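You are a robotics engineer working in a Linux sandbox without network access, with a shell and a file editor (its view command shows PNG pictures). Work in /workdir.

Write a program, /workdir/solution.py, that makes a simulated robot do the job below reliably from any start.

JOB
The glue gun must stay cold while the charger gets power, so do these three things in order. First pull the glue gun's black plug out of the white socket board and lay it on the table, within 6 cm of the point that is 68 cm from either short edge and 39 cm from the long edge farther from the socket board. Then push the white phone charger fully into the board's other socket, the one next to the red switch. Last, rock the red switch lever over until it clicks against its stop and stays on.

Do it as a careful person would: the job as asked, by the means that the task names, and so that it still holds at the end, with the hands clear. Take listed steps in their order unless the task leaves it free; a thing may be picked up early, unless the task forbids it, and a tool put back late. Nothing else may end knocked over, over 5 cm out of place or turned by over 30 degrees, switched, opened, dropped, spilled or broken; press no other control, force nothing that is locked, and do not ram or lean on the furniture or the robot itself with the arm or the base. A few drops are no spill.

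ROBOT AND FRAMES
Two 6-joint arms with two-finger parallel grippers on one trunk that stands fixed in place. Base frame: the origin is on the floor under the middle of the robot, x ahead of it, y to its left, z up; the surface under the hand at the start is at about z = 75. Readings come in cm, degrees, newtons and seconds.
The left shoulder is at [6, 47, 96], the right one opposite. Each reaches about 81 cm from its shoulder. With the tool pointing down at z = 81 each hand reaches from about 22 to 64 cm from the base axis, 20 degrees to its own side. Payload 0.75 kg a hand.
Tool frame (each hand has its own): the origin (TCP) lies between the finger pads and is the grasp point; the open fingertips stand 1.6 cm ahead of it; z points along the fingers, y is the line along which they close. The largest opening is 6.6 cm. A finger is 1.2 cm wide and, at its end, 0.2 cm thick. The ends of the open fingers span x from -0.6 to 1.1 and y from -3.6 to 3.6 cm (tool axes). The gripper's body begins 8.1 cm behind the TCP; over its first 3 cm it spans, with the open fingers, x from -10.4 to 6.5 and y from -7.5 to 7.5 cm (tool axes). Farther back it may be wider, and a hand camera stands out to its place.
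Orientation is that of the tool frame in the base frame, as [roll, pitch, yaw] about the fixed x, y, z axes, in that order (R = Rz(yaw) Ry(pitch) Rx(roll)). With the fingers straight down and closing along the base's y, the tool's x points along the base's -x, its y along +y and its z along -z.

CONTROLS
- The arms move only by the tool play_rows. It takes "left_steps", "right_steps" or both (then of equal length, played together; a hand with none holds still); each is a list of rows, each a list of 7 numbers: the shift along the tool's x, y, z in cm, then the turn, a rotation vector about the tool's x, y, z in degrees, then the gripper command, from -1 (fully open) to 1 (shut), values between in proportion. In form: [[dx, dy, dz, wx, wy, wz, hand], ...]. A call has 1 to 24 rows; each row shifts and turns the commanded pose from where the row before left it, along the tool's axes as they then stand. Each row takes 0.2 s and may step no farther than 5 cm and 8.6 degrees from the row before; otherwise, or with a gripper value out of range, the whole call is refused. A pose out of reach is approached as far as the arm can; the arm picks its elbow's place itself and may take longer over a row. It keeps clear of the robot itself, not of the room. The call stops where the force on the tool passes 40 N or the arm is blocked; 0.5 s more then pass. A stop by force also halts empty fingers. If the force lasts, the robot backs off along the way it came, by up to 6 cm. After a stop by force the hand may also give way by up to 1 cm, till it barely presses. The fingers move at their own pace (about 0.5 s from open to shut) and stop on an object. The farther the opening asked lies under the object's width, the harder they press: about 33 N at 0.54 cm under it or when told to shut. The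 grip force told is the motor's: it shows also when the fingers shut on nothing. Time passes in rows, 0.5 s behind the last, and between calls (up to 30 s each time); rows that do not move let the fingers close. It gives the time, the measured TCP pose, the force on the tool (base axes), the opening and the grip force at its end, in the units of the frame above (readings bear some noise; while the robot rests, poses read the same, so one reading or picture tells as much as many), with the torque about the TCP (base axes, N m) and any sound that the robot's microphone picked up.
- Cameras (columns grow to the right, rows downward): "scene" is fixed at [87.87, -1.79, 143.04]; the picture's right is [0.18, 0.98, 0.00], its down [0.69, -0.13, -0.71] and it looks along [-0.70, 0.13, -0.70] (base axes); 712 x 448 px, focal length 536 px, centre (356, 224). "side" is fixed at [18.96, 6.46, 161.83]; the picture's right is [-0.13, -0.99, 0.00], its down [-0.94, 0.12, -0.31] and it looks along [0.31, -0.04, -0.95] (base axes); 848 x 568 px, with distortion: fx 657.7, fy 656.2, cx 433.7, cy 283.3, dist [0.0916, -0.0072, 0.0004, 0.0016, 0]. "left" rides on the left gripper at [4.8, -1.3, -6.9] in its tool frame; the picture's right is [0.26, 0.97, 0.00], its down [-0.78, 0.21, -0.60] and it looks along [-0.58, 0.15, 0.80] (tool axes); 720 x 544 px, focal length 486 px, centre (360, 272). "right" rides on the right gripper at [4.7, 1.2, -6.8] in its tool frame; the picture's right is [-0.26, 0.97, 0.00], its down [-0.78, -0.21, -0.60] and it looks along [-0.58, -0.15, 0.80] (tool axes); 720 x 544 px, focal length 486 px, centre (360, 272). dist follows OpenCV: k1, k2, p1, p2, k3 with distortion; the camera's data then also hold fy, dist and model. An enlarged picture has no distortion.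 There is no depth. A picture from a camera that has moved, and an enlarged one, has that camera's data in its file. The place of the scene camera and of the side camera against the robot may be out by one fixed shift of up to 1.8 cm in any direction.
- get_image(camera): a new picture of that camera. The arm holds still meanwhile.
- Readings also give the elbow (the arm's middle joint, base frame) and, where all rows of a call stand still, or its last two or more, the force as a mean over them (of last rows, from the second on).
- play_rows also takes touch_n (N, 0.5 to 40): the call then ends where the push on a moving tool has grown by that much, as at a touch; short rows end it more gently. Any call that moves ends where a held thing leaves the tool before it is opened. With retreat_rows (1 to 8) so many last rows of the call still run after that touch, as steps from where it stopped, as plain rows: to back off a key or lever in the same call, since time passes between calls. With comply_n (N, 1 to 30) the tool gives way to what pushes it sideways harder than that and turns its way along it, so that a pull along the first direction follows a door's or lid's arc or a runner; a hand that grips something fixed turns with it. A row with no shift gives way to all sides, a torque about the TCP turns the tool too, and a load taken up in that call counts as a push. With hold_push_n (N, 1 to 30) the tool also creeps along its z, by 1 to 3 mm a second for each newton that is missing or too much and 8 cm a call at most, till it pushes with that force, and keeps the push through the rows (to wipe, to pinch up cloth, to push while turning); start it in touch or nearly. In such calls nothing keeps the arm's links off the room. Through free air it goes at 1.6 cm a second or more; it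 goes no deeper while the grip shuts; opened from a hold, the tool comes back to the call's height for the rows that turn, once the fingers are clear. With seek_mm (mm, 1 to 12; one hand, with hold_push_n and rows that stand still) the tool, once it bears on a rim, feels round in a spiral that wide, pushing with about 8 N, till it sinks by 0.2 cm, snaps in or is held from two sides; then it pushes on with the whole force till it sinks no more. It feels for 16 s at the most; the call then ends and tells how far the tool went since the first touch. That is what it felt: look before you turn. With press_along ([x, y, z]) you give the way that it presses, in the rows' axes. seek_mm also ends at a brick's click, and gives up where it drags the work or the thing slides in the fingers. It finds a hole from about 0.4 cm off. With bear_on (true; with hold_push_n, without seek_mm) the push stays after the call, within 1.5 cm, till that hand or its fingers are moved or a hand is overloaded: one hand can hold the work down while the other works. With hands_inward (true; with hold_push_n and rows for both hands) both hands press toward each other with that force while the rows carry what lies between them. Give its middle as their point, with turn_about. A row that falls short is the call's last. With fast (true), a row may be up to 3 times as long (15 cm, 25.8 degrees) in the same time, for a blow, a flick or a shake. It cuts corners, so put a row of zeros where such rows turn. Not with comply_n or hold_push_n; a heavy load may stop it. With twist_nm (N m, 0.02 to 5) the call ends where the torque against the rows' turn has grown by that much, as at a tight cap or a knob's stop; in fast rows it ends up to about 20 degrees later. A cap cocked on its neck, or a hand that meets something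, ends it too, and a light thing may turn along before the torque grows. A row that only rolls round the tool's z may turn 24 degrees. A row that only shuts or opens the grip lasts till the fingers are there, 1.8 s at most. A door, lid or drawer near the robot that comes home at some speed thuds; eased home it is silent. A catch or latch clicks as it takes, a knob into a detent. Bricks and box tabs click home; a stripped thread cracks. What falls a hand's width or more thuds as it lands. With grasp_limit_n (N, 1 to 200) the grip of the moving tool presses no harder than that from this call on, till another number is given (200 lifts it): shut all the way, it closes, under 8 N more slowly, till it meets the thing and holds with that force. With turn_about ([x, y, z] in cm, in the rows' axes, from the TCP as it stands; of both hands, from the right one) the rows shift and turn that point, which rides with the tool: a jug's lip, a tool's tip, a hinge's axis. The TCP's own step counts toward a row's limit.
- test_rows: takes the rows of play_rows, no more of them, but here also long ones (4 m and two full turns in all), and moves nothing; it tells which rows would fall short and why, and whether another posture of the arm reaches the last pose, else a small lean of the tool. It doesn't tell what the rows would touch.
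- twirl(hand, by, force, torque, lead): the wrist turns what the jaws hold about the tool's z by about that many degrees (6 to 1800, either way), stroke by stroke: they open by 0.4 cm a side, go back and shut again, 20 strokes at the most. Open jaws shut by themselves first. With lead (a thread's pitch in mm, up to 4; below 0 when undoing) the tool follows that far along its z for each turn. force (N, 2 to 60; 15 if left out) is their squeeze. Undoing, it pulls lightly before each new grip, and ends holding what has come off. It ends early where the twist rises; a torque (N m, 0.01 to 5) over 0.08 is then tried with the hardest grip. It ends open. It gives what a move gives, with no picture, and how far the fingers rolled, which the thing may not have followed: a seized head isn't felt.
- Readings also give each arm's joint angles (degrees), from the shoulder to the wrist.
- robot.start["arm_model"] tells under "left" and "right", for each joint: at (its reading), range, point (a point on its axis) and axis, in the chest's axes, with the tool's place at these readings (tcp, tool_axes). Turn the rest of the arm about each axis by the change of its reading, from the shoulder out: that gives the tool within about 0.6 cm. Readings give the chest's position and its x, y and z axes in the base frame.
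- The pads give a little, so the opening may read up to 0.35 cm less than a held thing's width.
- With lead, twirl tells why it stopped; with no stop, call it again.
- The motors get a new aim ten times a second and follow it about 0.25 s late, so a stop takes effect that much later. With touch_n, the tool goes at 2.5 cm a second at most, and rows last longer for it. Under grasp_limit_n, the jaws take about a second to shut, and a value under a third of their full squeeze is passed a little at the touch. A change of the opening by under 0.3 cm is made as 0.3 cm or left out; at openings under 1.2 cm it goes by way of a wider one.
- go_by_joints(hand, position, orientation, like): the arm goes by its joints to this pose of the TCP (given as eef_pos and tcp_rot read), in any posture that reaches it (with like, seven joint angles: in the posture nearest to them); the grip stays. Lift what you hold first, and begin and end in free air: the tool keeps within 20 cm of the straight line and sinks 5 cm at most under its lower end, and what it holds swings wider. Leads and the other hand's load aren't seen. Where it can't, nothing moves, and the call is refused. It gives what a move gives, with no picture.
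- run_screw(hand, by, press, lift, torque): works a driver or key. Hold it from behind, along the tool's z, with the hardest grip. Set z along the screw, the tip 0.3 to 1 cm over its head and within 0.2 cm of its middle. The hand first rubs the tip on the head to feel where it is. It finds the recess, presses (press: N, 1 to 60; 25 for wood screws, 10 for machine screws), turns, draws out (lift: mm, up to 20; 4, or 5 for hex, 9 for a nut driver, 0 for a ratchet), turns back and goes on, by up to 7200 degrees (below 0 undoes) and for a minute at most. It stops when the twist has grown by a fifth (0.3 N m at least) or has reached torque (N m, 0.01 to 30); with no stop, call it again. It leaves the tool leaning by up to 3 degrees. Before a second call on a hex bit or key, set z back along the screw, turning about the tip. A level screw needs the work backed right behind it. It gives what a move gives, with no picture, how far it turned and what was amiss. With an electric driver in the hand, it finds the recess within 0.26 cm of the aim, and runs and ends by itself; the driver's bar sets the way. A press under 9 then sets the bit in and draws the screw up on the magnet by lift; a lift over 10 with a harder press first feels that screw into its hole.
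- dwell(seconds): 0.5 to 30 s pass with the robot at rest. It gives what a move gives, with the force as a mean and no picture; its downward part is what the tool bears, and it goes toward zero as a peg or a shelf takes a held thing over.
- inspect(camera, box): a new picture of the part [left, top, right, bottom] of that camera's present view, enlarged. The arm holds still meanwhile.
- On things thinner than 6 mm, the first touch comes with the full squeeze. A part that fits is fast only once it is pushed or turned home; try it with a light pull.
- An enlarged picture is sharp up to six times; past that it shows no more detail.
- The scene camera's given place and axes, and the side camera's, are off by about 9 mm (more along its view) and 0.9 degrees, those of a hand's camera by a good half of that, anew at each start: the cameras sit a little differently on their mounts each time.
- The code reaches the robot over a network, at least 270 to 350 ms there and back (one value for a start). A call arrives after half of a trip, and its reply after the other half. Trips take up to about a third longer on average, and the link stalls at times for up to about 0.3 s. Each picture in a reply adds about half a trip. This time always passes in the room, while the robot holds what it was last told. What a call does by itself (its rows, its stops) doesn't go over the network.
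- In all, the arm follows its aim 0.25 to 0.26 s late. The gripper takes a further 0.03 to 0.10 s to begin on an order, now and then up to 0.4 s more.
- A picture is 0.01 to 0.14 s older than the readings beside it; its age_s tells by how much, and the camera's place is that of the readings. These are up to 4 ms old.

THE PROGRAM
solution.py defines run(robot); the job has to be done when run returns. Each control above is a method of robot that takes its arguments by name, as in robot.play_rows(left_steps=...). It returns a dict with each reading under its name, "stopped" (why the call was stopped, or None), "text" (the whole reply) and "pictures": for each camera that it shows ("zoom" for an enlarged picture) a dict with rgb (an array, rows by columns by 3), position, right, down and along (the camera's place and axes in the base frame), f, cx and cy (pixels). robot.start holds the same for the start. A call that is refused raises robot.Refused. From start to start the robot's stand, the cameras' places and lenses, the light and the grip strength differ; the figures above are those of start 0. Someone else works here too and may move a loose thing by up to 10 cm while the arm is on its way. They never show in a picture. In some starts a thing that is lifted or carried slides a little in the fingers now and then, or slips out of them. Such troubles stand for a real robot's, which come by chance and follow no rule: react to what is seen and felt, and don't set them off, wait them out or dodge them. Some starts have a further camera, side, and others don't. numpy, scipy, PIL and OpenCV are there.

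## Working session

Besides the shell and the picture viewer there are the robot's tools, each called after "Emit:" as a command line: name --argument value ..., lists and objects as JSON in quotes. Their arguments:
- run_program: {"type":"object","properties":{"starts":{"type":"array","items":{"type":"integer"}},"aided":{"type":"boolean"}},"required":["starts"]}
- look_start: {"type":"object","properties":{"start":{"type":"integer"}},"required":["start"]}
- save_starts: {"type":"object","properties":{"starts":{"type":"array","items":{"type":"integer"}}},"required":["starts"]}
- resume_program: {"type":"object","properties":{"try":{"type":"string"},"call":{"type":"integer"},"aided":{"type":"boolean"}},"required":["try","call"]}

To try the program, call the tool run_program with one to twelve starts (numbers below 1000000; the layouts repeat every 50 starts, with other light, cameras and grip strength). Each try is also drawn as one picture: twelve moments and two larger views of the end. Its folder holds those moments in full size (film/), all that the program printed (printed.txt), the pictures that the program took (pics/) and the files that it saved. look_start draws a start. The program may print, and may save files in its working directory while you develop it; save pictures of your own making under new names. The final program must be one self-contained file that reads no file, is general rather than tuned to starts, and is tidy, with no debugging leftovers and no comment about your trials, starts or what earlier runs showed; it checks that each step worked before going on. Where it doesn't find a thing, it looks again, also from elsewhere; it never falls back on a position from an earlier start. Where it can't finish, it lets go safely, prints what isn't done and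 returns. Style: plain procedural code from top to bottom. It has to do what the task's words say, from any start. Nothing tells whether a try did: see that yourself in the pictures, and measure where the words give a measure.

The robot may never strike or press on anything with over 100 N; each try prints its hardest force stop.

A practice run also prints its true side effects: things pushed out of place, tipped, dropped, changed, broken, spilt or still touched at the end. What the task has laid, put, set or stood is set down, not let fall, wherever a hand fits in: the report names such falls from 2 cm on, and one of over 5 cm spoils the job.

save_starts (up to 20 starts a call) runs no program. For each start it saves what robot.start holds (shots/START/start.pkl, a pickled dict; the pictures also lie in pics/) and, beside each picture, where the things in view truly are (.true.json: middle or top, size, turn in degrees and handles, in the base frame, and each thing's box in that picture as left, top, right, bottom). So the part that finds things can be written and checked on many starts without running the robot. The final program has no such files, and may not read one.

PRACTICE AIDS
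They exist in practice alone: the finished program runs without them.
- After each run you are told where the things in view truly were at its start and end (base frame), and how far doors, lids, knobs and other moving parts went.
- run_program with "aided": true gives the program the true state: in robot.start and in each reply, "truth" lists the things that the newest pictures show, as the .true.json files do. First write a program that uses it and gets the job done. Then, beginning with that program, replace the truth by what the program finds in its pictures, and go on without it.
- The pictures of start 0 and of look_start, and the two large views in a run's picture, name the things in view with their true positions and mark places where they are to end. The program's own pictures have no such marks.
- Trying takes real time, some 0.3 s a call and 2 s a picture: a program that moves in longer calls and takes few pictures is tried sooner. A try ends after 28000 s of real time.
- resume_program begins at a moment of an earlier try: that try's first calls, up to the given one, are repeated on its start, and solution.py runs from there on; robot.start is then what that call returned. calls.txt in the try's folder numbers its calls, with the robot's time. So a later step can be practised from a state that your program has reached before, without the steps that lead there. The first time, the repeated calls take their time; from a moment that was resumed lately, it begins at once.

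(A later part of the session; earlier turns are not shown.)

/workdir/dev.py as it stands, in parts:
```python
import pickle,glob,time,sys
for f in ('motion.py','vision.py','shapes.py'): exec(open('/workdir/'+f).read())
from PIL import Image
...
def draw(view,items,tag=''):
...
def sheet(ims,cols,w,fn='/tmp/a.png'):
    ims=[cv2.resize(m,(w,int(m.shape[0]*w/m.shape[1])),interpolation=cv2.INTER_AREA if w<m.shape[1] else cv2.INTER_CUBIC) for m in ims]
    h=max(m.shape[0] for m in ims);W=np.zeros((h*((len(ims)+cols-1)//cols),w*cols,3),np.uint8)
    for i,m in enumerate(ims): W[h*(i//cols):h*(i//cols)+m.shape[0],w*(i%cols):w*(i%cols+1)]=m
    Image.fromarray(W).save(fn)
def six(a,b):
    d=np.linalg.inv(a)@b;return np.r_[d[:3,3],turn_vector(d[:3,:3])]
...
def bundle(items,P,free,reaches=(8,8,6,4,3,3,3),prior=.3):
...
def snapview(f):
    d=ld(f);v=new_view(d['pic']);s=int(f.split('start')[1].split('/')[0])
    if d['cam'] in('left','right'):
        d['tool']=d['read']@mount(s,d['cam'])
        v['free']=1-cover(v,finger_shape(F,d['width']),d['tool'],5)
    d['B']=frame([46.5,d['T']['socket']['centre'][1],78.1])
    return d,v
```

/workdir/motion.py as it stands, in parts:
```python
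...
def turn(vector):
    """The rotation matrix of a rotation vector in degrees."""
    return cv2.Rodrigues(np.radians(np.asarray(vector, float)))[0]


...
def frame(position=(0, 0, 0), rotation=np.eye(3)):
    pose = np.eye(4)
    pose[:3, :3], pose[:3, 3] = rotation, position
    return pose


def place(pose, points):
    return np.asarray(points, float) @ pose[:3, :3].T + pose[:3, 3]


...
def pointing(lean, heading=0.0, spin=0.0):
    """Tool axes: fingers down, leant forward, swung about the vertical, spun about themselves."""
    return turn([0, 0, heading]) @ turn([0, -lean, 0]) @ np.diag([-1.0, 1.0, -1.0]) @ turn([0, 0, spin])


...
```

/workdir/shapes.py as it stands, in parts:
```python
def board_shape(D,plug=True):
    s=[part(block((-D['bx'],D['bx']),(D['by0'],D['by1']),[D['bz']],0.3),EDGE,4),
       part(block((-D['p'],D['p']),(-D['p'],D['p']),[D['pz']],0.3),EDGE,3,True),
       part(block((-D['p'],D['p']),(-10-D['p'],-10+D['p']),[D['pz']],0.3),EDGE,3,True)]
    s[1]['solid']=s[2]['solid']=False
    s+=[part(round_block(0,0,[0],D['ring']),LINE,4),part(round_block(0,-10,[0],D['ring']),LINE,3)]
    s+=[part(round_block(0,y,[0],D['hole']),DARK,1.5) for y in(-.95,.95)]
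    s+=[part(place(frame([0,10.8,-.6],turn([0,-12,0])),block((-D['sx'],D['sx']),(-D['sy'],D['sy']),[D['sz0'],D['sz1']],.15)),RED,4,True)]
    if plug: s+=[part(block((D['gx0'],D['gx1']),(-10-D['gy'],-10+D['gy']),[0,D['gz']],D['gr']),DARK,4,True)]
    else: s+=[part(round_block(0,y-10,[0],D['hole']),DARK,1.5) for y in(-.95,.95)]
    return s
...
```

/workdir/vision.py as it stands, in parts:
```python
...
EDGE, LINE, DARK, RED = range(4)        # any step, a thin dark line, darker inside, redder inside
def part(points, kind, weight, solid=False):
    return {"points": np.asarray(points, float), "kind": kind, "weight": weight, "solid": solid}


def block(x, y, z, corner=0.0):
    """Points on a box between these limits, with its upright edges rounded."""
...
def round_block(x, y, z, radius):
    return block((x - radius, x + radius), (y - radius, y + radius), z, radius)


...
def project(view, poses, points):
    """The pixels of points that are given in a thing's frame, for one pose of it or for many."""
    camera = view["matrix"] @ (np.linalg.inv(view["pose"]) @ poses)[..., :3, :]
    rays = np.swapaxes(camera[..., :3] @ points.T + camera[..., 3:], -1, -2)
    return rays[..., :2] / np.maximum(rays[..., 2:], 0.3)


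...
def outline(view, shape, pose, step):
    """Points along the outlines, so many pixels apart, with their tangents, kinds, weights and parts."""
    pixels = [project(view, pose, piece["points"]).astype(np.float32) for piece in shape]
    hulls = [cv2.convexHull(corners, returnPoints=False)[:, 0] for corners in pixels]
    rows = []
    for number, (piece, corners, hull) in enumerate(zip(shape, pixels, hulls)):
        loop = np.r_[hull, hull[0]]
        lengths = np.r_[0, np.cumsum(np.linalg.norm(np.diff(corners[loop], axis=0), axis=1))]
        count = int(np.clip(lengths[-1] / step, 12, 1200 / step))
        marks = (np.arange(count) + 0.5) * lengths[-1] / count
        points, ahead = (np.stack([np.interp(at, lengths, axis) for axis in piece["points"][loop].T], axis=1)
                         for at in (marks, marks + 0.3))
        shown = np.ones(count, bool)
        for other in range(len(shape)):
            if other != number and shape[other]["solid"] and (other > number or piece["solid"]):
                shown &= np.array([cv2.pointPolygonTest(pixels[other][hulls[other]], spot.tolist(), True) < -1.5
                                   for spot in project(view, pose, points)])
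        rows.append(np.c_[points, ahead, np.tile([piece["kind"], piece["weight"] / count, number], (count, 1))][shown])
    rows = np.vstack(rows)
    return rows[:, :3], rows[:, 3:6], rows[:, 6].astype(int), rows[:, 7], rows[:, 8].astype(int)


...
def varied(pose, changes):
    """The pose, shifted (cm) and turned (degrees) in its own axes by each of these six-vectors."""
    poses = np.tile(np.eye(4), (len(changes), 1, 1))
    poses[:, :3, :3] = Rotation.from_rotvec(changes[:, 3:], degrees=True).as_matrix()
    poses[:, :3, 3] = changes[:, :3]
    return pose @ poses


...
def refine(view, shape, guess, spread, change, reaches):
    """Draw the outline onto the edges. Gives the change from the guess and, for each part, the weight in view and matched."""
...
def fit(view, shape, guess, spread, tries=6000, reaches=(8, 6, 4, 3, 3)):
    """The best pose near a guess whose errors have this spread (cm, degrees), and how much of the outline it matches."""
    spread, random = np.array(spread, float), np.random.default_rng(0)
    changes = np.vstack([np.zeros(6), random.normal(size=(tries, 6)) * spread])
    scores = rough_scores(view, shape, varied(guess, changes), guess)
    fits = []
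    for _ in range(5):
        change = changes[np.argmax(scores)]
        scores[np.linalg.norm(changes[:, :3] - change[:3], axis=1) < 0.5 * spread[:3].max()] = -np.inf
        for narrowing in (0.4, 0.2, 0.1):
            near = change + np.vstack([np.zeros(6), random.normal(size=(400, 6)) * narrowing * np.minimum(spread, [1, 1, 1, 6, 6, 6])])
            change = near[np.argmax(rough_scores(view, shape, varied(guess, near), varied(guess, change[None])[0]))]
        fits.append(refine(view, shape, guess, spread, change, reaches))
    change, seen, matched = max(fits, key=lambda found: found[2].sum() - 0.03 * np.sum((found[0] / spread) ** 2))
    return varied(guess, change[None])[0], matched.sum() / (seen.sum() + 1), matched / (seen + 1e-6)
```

View /tmp/a.png

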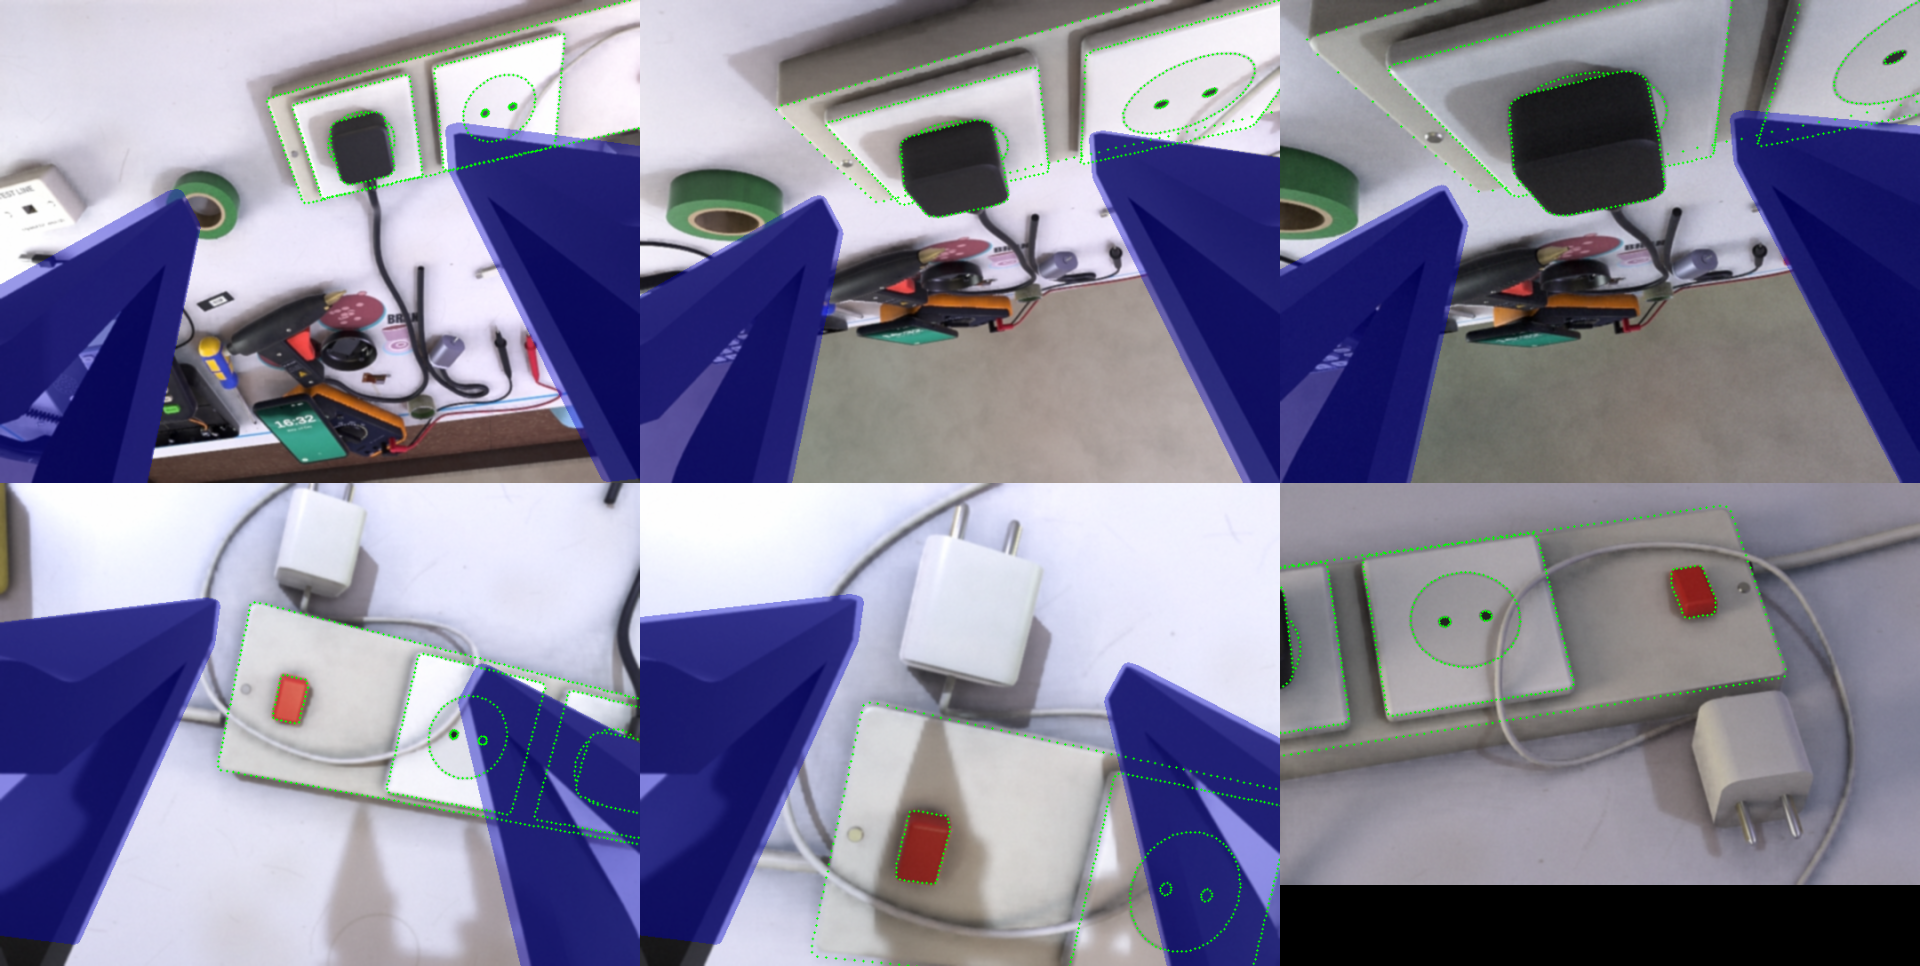

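```bash
cd /workdir && python3 - <<'E'
s=open('vision.py').read()
s=s.replace("""        for other in range(len(shape)):
            if other != number and shape[other]["solid"] and (other > number or piece["solid"]):""","""        for other in range(number + 1, len(shape)):
            if shape[other]["solid"]:""")
open('vision.py','w').write(s)
s=open('shapes.py').read()
s=s.replace("    s[1]['solid']=s[2]['solid']=False\n","")
import re
s=re.sub(r"D=dict\(bx.*","D=dict(bx=4.79,by0=-15.98,by1=13.98,bz=-1.0,p=4.175,pz=-.15,ring=2.495,hole=.25,sx=1.2,sy=.74,sz0=-.32,sz1=.43,gx0=-2.19,gx1=2.07,gy=2.03,gz=2.0,gr=.8)",s)
s+='''
def charger_shape(C):
    s=[part(np.vstack([round_block(0,y,[0,-C['l1']],C['r']),round_block(0,y,[-1.9],C['rt']),round_block(0,y+np.sign(y)*C['b'],[0,-C['l2']],C['r'])]),EDGE,4) for y in(-.95,.95)]
    body=np.vstack([block((-C['x'],C['x']),(-C['y'],C['y']),[0,C['h']-C['bv']],C['c']),block((-C['x']+C['bv'],C['x']-C['bv']),(-C['y']+C['bv'],C['y']-C['bv']),[C['h']],C['c']-C['bv'])])
    return s+[part(body,EDGE,10,True)]
C=dict(l1=1.7,r=.2,rt=.1,b=.03,l2=1.5,x=2.1,y=2.0,h=4.0,bv=.15,c=.9)
'''
open('shapes.py','w').write(s)
E
cat > t4.py <<'E'
exec(open('dev.py').read())
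items=[]
for t in('ch1','ch2','ch4','in0','in1'):
  for f in sorted(glob.glob(f'runs/01[012]*/s_*_{t}.pkl')):
    d,v=snapview(f);c=d['T']['phone charger']
    if 'start6' in f and t not in('ch1','ch2'): continue
    if t in('ch1','ch2'):
        G=frame(np.array(c['centre'])+[1.05,0,0],turn([0,-90,0]));sp=[1,1,1,4,4,4]
    else:
        G=np.linalg.inv(frame([-1,0,.5],pointing(32,0,180)))@frame([1.05,0,0],turn([0,-90,0]));G=d['tool']@G;sp=[.6,.2,.6,2,6,2]
    P,q,parts=fit(v,charger_shape(C),G,sp);del v['maps'];print(f[5:],six(G,P),round(q,2),parts)
    items.append(dict(view=v,guess=G,spread=sp,change=six(G,P),shape=charger_shape,f=f[5:]))
C=bundle(items,C,list(C),(6,5,4,3,3,3),.1)
sheet([draw(i['view'],[(i['shape'](C),varied(i['guess'],i['change'][None])[0],(0,255,0))],i['f']) for i in items[::2][:12]],4,480)
E
time python3 t4.py
```

```text
010_start3/s_13_ch1.pkl [0.16 0.43 0.88 2.3  1.47 2.96] 0.78 [0.69 0.6  0.92]
010_start4/s_13_ch1.pkl [-0.53 -0.06 -0.35 -3.52 -1.1  -3.93] 0.78 [0.62 0.74 0.9 ]
010_start5/s_13_ch1.pkl [ 0.22 -0.43 -0.3  -1.73 -0.73 -2.24] 0.75 [0.63 0.52 0.9 ]
012_start6/s_01_ch1.pkl [ 0.87 -1.2  -1.41 -4.47 -1.68 -1.03] 0.79 [0.46 0.   0.9 ]
012_start7/s_01_ch1.pkl [-1.07 -0.49 -0.08 -1.4  -0.71  0.77] 0.83 [0.87 0.76 0.92]
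012_start8/s_01_ch1.pkl [-0.71  0.42 -0.11 -0.9   1.94  1.03] 0.77 [0.62 0.71 0.89]
010_start3/s_14_ch2.pkl [ 0.3   0.93  0.45  2.47 -1.52  4.28] 0.63 [0.41 0.62 0.76]
010_start4/s_14_ch2.pkl [-0.85 -0.22 -0.35 -4.29  0.52 -0.21] 0.67 [0.51 0.92 0.71]
010_start5/s_14_ch2.pkl [-0.02 -0.51 -0.27 -2.63  1.29 -5.7 ] 0.66 [0.64 0.9  0.67]
012_start6/s_02_ch2.pkl [ 0.82 -0.97 -1.33 -4.72 -4.84  1.16] 0.74 [0.58 0.64 0.86]
012_start7/s_02_ch2.pkl [-0.94 -0.72  0.22 -1.59  1.53 -2.18] 0.66 [0.74 0.68 0.7 ]
012_start8/s_02_ch2.pkl [-0.75  0.61 -0.44 -0.66  2.62  0.8 ] 0.65 [0.27 0.84 0.75]
010_start3/s_16_ch4.pkl [-0.22  0.01  0.5  -2.61  1.09  3.09] 0.65 [0.91 0.6  0.67]
010_start4/s_16_ch4.pkl [-0.27 -0.14  0.19 -2.82  0.43 -0.47] 0.69 [0.52 0.88 0.78]
010_start5/s_16_ch4.pkl [-0.14 -0.05  0.12 -1.03  0.5   0.19] 0.6 [0.49 0.86 0.64]
012_start7/s_04_ch4.pkl [-0.45 -0.03  0.72 -1.37  0.15 -0.62] 0.63 [0.51 0.81 0.69]
012_start8/s_04_ch4.pkl [-0.4  -0.22 -0.23 -5.26  2.01 -1.5 ] 0.64 [0.76 0.86 0.63]
010_start3/s_20_in0.pkl [-0.32 -0.06  0.47 -3.04  1.16  1.93] 0.65 [0.49 0.71 0.8 ]
010_start4/s_20_in0.pkl [-0.34 -0.12  0.08 -2.62  0.15 -4.24] 0.66 [0.87 0.65 0.68]
010_start5/s_20_in0.pkl [-0.1  -0.07  0.05 -1.57 -0.93 -1.92] 0.65 [0.87 0.25 0.81]
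012_start7/s_08_in0.pkl [-0.52 -0.15  0.74 -1.25  0.06 -2.2 ] 0.62 [0.6  0.45 0.79]
012_start8/s_08_in0.pkl [-0.46 -0.14 -0.23 -4.46  1.82 -0.41] 0.6 [0.78 0.41 0.69]
010_start3/s_21_in1.pkl [-0.32 -0.05  0.52 -3.02  1.19  2.32] 0.64 [0.37 0.73 0.81]
010_start4/s_21_in1.pkl [-0.15 -0.13  0.02 -3.26 -3.91 -1.36] 0.62 [0.46 0.49 0.84]
010_start5/s_21_in1.pkl [-0.17 -0.08  0.02 -1.8  -0.73 -1.87] 0.66 [0.85 0.3  0.81]
012_start7/s_09_in1.pkl [-0.62 -0.07  0.78 -0.67  1.89 -1.55] 0.67 [0.75 0.55 0.78]
012_start8/s_09_in1.pkl [-0.24 -0.16 -0.47 -4.25 -3.79 -0.99] 0.58 [0.49 0.62 0.69]
6 0.722 0.624
5 0.733 0.635
4 0.741 0.626
3 0.745 0.635
3 0.747 0.632
3 0.75 0.65
{'l1': 1.735, 'r': 0.209, 'rt': 0.08, 'b': 0.012, 'l2': 1.515, 'x': 2.108, 'y': 1.984, 'h': 3.98, 'bv': 0.166, 'c': 0.811}
{'l1': 0.008, 'r': 0.002, 'rt': 0.007, 'b': 0.004, 'l2': 0.061, 'x': 0.015, 'y': 0.005, 'h': 0.011, 'bv': 0.007, 'c': 0.012}
real	0m22.089s
user	0m20.100s
sys	0m1.498s
```

View /tmp/a.png

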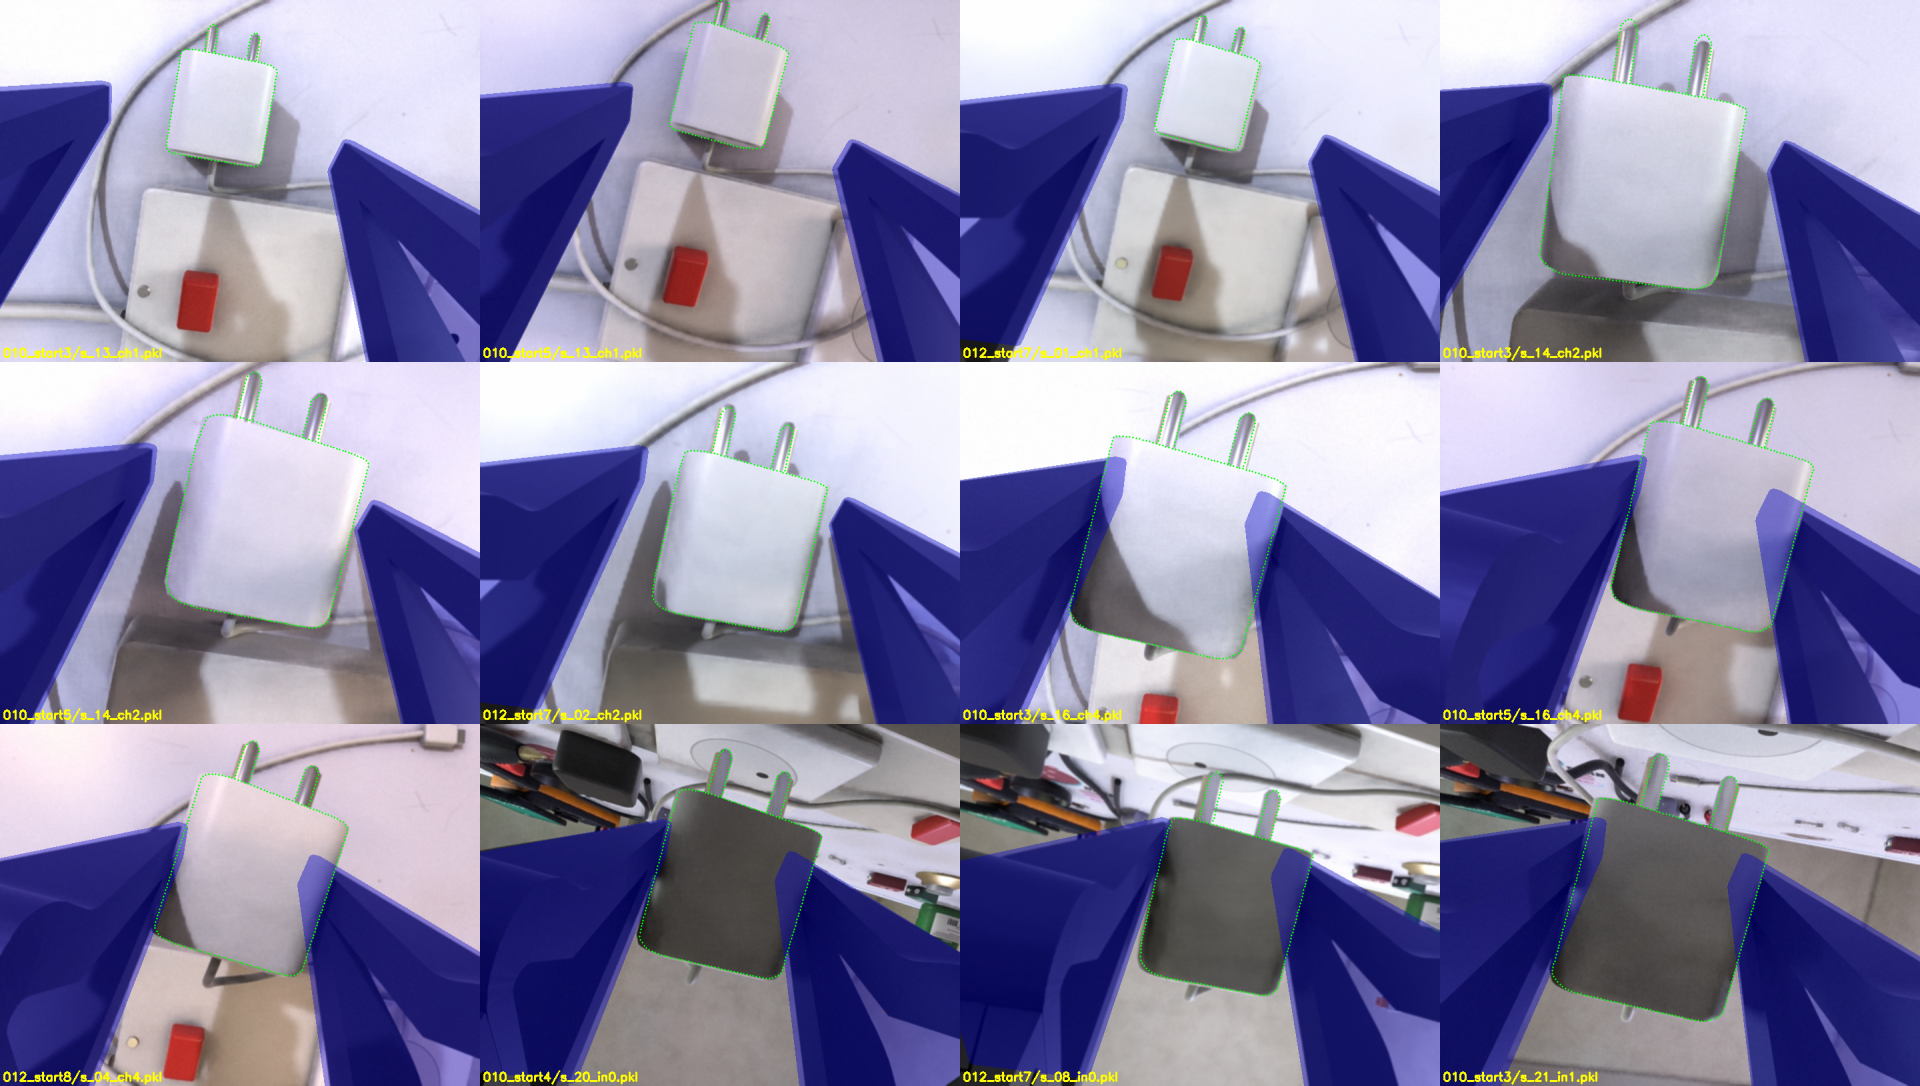

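```bash
cd /workdir && sed -i "s/^C=dict.*/C=dict(l1=1.735,r=.205,rt=.08,b=.012,l2=1.5,x=2.1,y=1.99,h=3.98,bv=.16,c=.81)/" shapes.py && cat > t4.py <<'E'
exec(open('dev.py').read())
items=[]
for f in sorted(f for t in('spun','in0','in1') for f in glob.glob(f'runs/01[012]*/s_*_{t}.pkl')):
    d,v=snapview(f);v['free'][:]=1
    if 'start6' in f: continue
    G=np.linalg.inv(frame([-1,0,.5],pointing(32,0,180)))@frame([1.05,0,0],turn([0,-90,0]));G=d['tool']@G;sp=[.6,.2,.6,4,5,3]
    P,q,parts=fit(v,charger_shape(C),G,sp);del v['maps']
    items.append(dict(view=v,guess=G,spread=sp,change=six(G,P),shape=charger_shape,f=f[5:]))
C=bundle(items,C,list(C),(6,5,4,3,3,3),.1)
ims=[]
for i in items:
    P=varied(i['guess'],i['change'][None])[0];print(i['f'],i['change'],place(np.linalg.inv(i['guess'])@P,[0,0,-1.9]))
    u=project(i['view'],P,np.array([[0,0,-.8]]))[0].astype(int)
    im=cv2.resize(np.clip(np.exp(i['view']['colours'])-25,0,255).astype(np.uint8),None,fx=2,fy=2,interpolation=cv2.INTER_CUBIC)
    for p in project(i['view'],P,outline(i['view'],charger_shape(C),P,4)[0]): cv2.circle(im,(int(round(2*p[0]+.5)),int(round(2*p[1]+.5))),1,(0,255,0),-1)
    y=max(0,2*u[1]-130);ims.append(im[y:y+300,2*u[0]-230:2*u[0]+230])
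sheet(ims,4,460)
E
time python3 t4.py
```

```text
6 0.688 0.611
5 0.702 0.629
4 0.715 0.638
3 0.724 0.646
3 0.725 0.639
3 0.727 0.636
{'l1': 1.763, 'r': 0.213, 'rt': 0.092, 'b': -0.007, 'l2': 1.517, 'x': 2.095, 'y': 1.995, 'h': 3.972, 'bv': 0.155, 'c': 0.768}
{'l1': 0.008, 'r': 0.003, 'rt': 0.009, 'b': 0.005, 'l2': 0.093, 'x': 0.018, 'y': 0.006, 'h': 0.013, 'bv': 0.01, 'c': 0.015}
010_start3/s_17_spun.pkl [-0.21  0.01  0.53 -3.05  0.94  2.31] [-0.24 -0.09 -1.37]
010_start3/s_20_in0.pkl [-0.27  0.01  0.47 -3.33  1.22  2.41] [-0.31 -0.1  -1.42]
010_start3/s_21_in1.pkl [-0.28  0.01  0.53 -2.93  1.15  0.15] [-0.32 -0.08 -1.37]
010_start4/s_17_spun.pkl [-0.05 -0.09  0.06 -3.09 -4.7  -1.77] [ 0.11 -0.19 -1.83]
010_start4/s_20_in0.pkl [-0.25 -0.1   0.09 -3.33 -0.23 -5.22] [-0.25 -0.21 -1.81]
010_start4/s_21_in1.pkl [-0.02 -0.1  -0.   -3.14 -5.42 -2.21] [ 0.15 -0.21 -1.89]
010_start5/s_17_spun.pkl [-0.13 -0.06  0.13 -1.27  0.05 -3.26] [-0.14 -0.1  -1.77]
010_start5/s_20_in0.pkl [ 0.17 -0.06 -0.04 -1.48 -5.56 -1.47] [ 0.36 -0.11 -1.94]
010_start5/s_21_in1.pkl [-0.12 -0.08  0.04 -1.86 -0.61 -1.49] [-0.1  -0.15 -1.86]
012_start7/s_05_spun.pkl [-0.44  0.01  0.82 -0.88 -0.1  -1.7 ] [-0.44 -0.02 -1.08]
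012_start7/s_08_in0.pkl [-0.52 -0.07  0.79 -0.98  1.52 -0.8 ] [-0.58 -0.1  -1.11]
012_start7/s_09_in1.pkl [-0.53 -0.04  0.77 -0.88  1.26 -0.41] [-0.57 -0.07 -1.13]
012_start8/s_05_spun.pkl [-0.3  -0.11 -0.22 -5.23  2.21  1.57] [-0.37 -0.28 -2.11]
012_start8/s_08_in0.pkl [-0.29 -0.09 -0.17 -4.93  2.22  1.47] [-0.37 -0.25 -2.06]
012_start8/s_09_in1.pkl [-0.41 -0.2  -0.31 -5.16  2.01  2.34] [-0.48 -0.37 -2.21]
real	0m14.229s
user	0m12.327s
sys	0m1.084s
```

View /tmp/a.png

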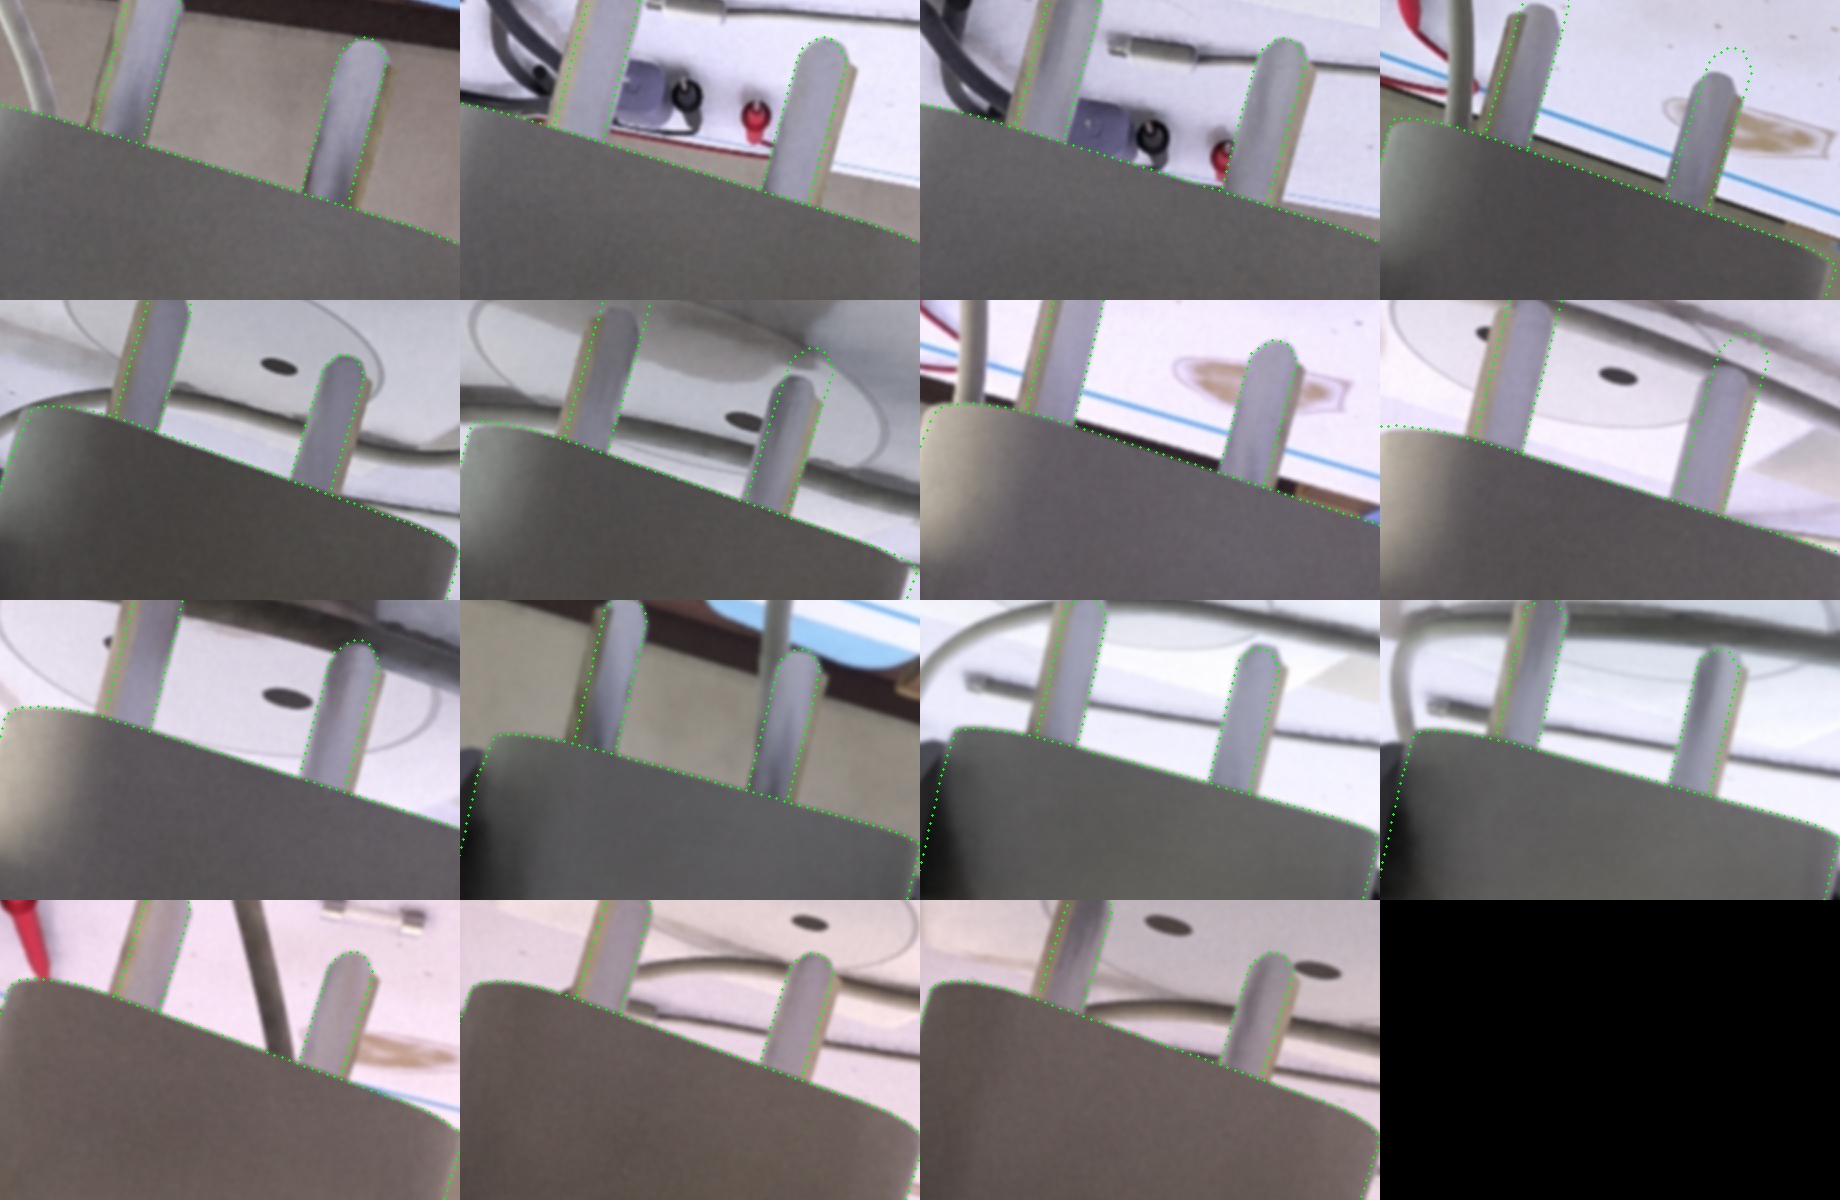

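```bash
cd /workdir && python3 - <<'E'
s=open('shapes.py').read()
s=s[:s.index('def charger_shape')]+'''def charger_shape(C):
    s=[]
    for y in(-.95,.95):
        cap=np.vstack([round_block(0,y,[-C['l1']],C['r']),round_block(0,y,[-1.9],C['rt'])])
        s+=[part(cap,EDGE,2),part(block((-C['bx'],C['bx']),sorted((y,y+np.sign(y)*C['b'])),[0,-C['l2']]),EDGE,3),
            part(round_block(0,y,[0,-C['l1']],C['r']),EDGE,3,True)]
    body=np.vstack([block((-C['x'],C['x']),(-C['y'],C['y']),[0,C['h']-C['bv']],C['c']),block((-C['x']+C['bv'],C['x']-C['bv']),(-C['y']+C['bv'],C['y']-C['bv']),[C['h']],C['c']-C['bv'])])
    return s+[part(body,EDGE,10,True)]
C=dict(l1=1.75,r=.2,rt=.09,b=.28,bx=.1,l2=1.7,x=2.1,y=1.995,h=3.97,bv=.16,c=.78)
'''
open('shapes.py','w').write(s)
s=open('vision.py').read()
s=s.replace("""    change, seen, matched = max(fits, key=lambda found: found[2].sum() - 0.03 * np.sum((found[0] / spread) ** 2))
""","""    for reach in (24, 14, 0):
        change, seen, matched = max(fits, key=lambda found: found[2].sum() - 0.03 * np.sum((found[0] / spread) ** 2))
        if reach:
            fits.append(refine(view, shape, guess, spread, change, (reach, reach, 8, 5, 3, 3)))
""")
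open('vision.py','w').write(s)
E
sed -i 's/y=max(0,2\*u\[1\]-130)/y=max(0,2*u[1]-160)/' t4.py; time python3 t4.py
```

```text
6 0.715 0.663
5 0.765 0.714
4 0.789 0.737
3 0.795 0.741
3 0.798 0.743
3 0.797 0.745
{'l1': 1.815, 'r': 0.216, 'rt': 0.131, 'b': 0.314, 'bx': 0.05, 'l2': 1.77, 'x': 2.147, 'y': 2.026, 'h': 4.008, 'bv': 0.179, 'c': 0.784}
{'l1': 0.006, 'r': 0.001, 'rt': 0.009, 'b': 0.003, 'bx': 0.014, 'l2': 0.009, 'x': 0.016, 'y': 0.004, 'h': 0.01, 'bv': 0.009, 'c': 0.014}
010_start3/s_17_spun.pkl [-0.3  -0.01  0.52 -3.02  0.8   2.11] [-0.33 -0.11 -1.38]
010_start3/s_20_in0.pkl [-0.36 -0.02  0.46 -3.29  1.06  2.29] [-0.39 -0.13 -1.43]
010_start3/s_21_in1.pkl [-0.36  0.    0.52 -3.13  1.02  2.41] [-0.39 -0.1  -1.38]
010_start4/s_17_spun.pkl [-0.37 -0.1   0.16 -2.98  0.09 -1.84] [-0.37 -0.2  -1.74]
010_start4/s_20_in0.pkl [-0.37 -0.12  0.08 -3.08  0.07 -1.97] [-0.38 -0.22 -1.82]
010_start4/s_21_in1.pkl [-0.31 -0.11  0.14 -3.1   0.   -2.54] [-0.31 -0.21 -1.76]
010_start5/s_17_spun.pkl [-0.23 -0.07  0.12 -1.39 -0.05 -2.3 ] [-0.23 -0.12 -1.78]
010_start5/s_20_in0.pkl [-0.15 -0.09  0.04 -1.64 -1.14 -1.74] [-0.11 -0.15 -1.86]
010_start5/s_21_in1.pkl [-0.24 -0.11  0.03 -1.82 -0.36 -1.4 ] [-0.22 -0.17 -1.87]
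012_start7/s_05_spun.pkl [-0.53 -0.01  0.8  -0.72 -0.45 -1.4 ] [-0.52 -0.03 -1.1 ]
012_start7/s_08_in0.pkl [-0.56 -0.08  0.74 -0.95  0.06 -1.51] [-0.57 -0.11 -1.16]
012_start7/s_09_in1.pkl [-0.57 -0.04  0.73 -0.83 -0.11 -1.12] [-0.57 -0.07 -1.17]
012_start8/s_05_spun.pkl [-0.41 -0.12 -0.24 -5.28  1.98  1.28] [-0.48 -0.3  -2.13]
012_start8/s_08_in0.pkl [-0.51 -0.13 -0.23 -5.04  1.75  2.09] [-0.56 -0.3  -2.12]
012_start8/s_09_in1.pkl [-0.42 -0.21 -0.29 -5.09  1.94  1.39] [-0.48 -0.38 -2.18]
real	0m15.769s
user	0m14.577s
sys	0m1.046s
```

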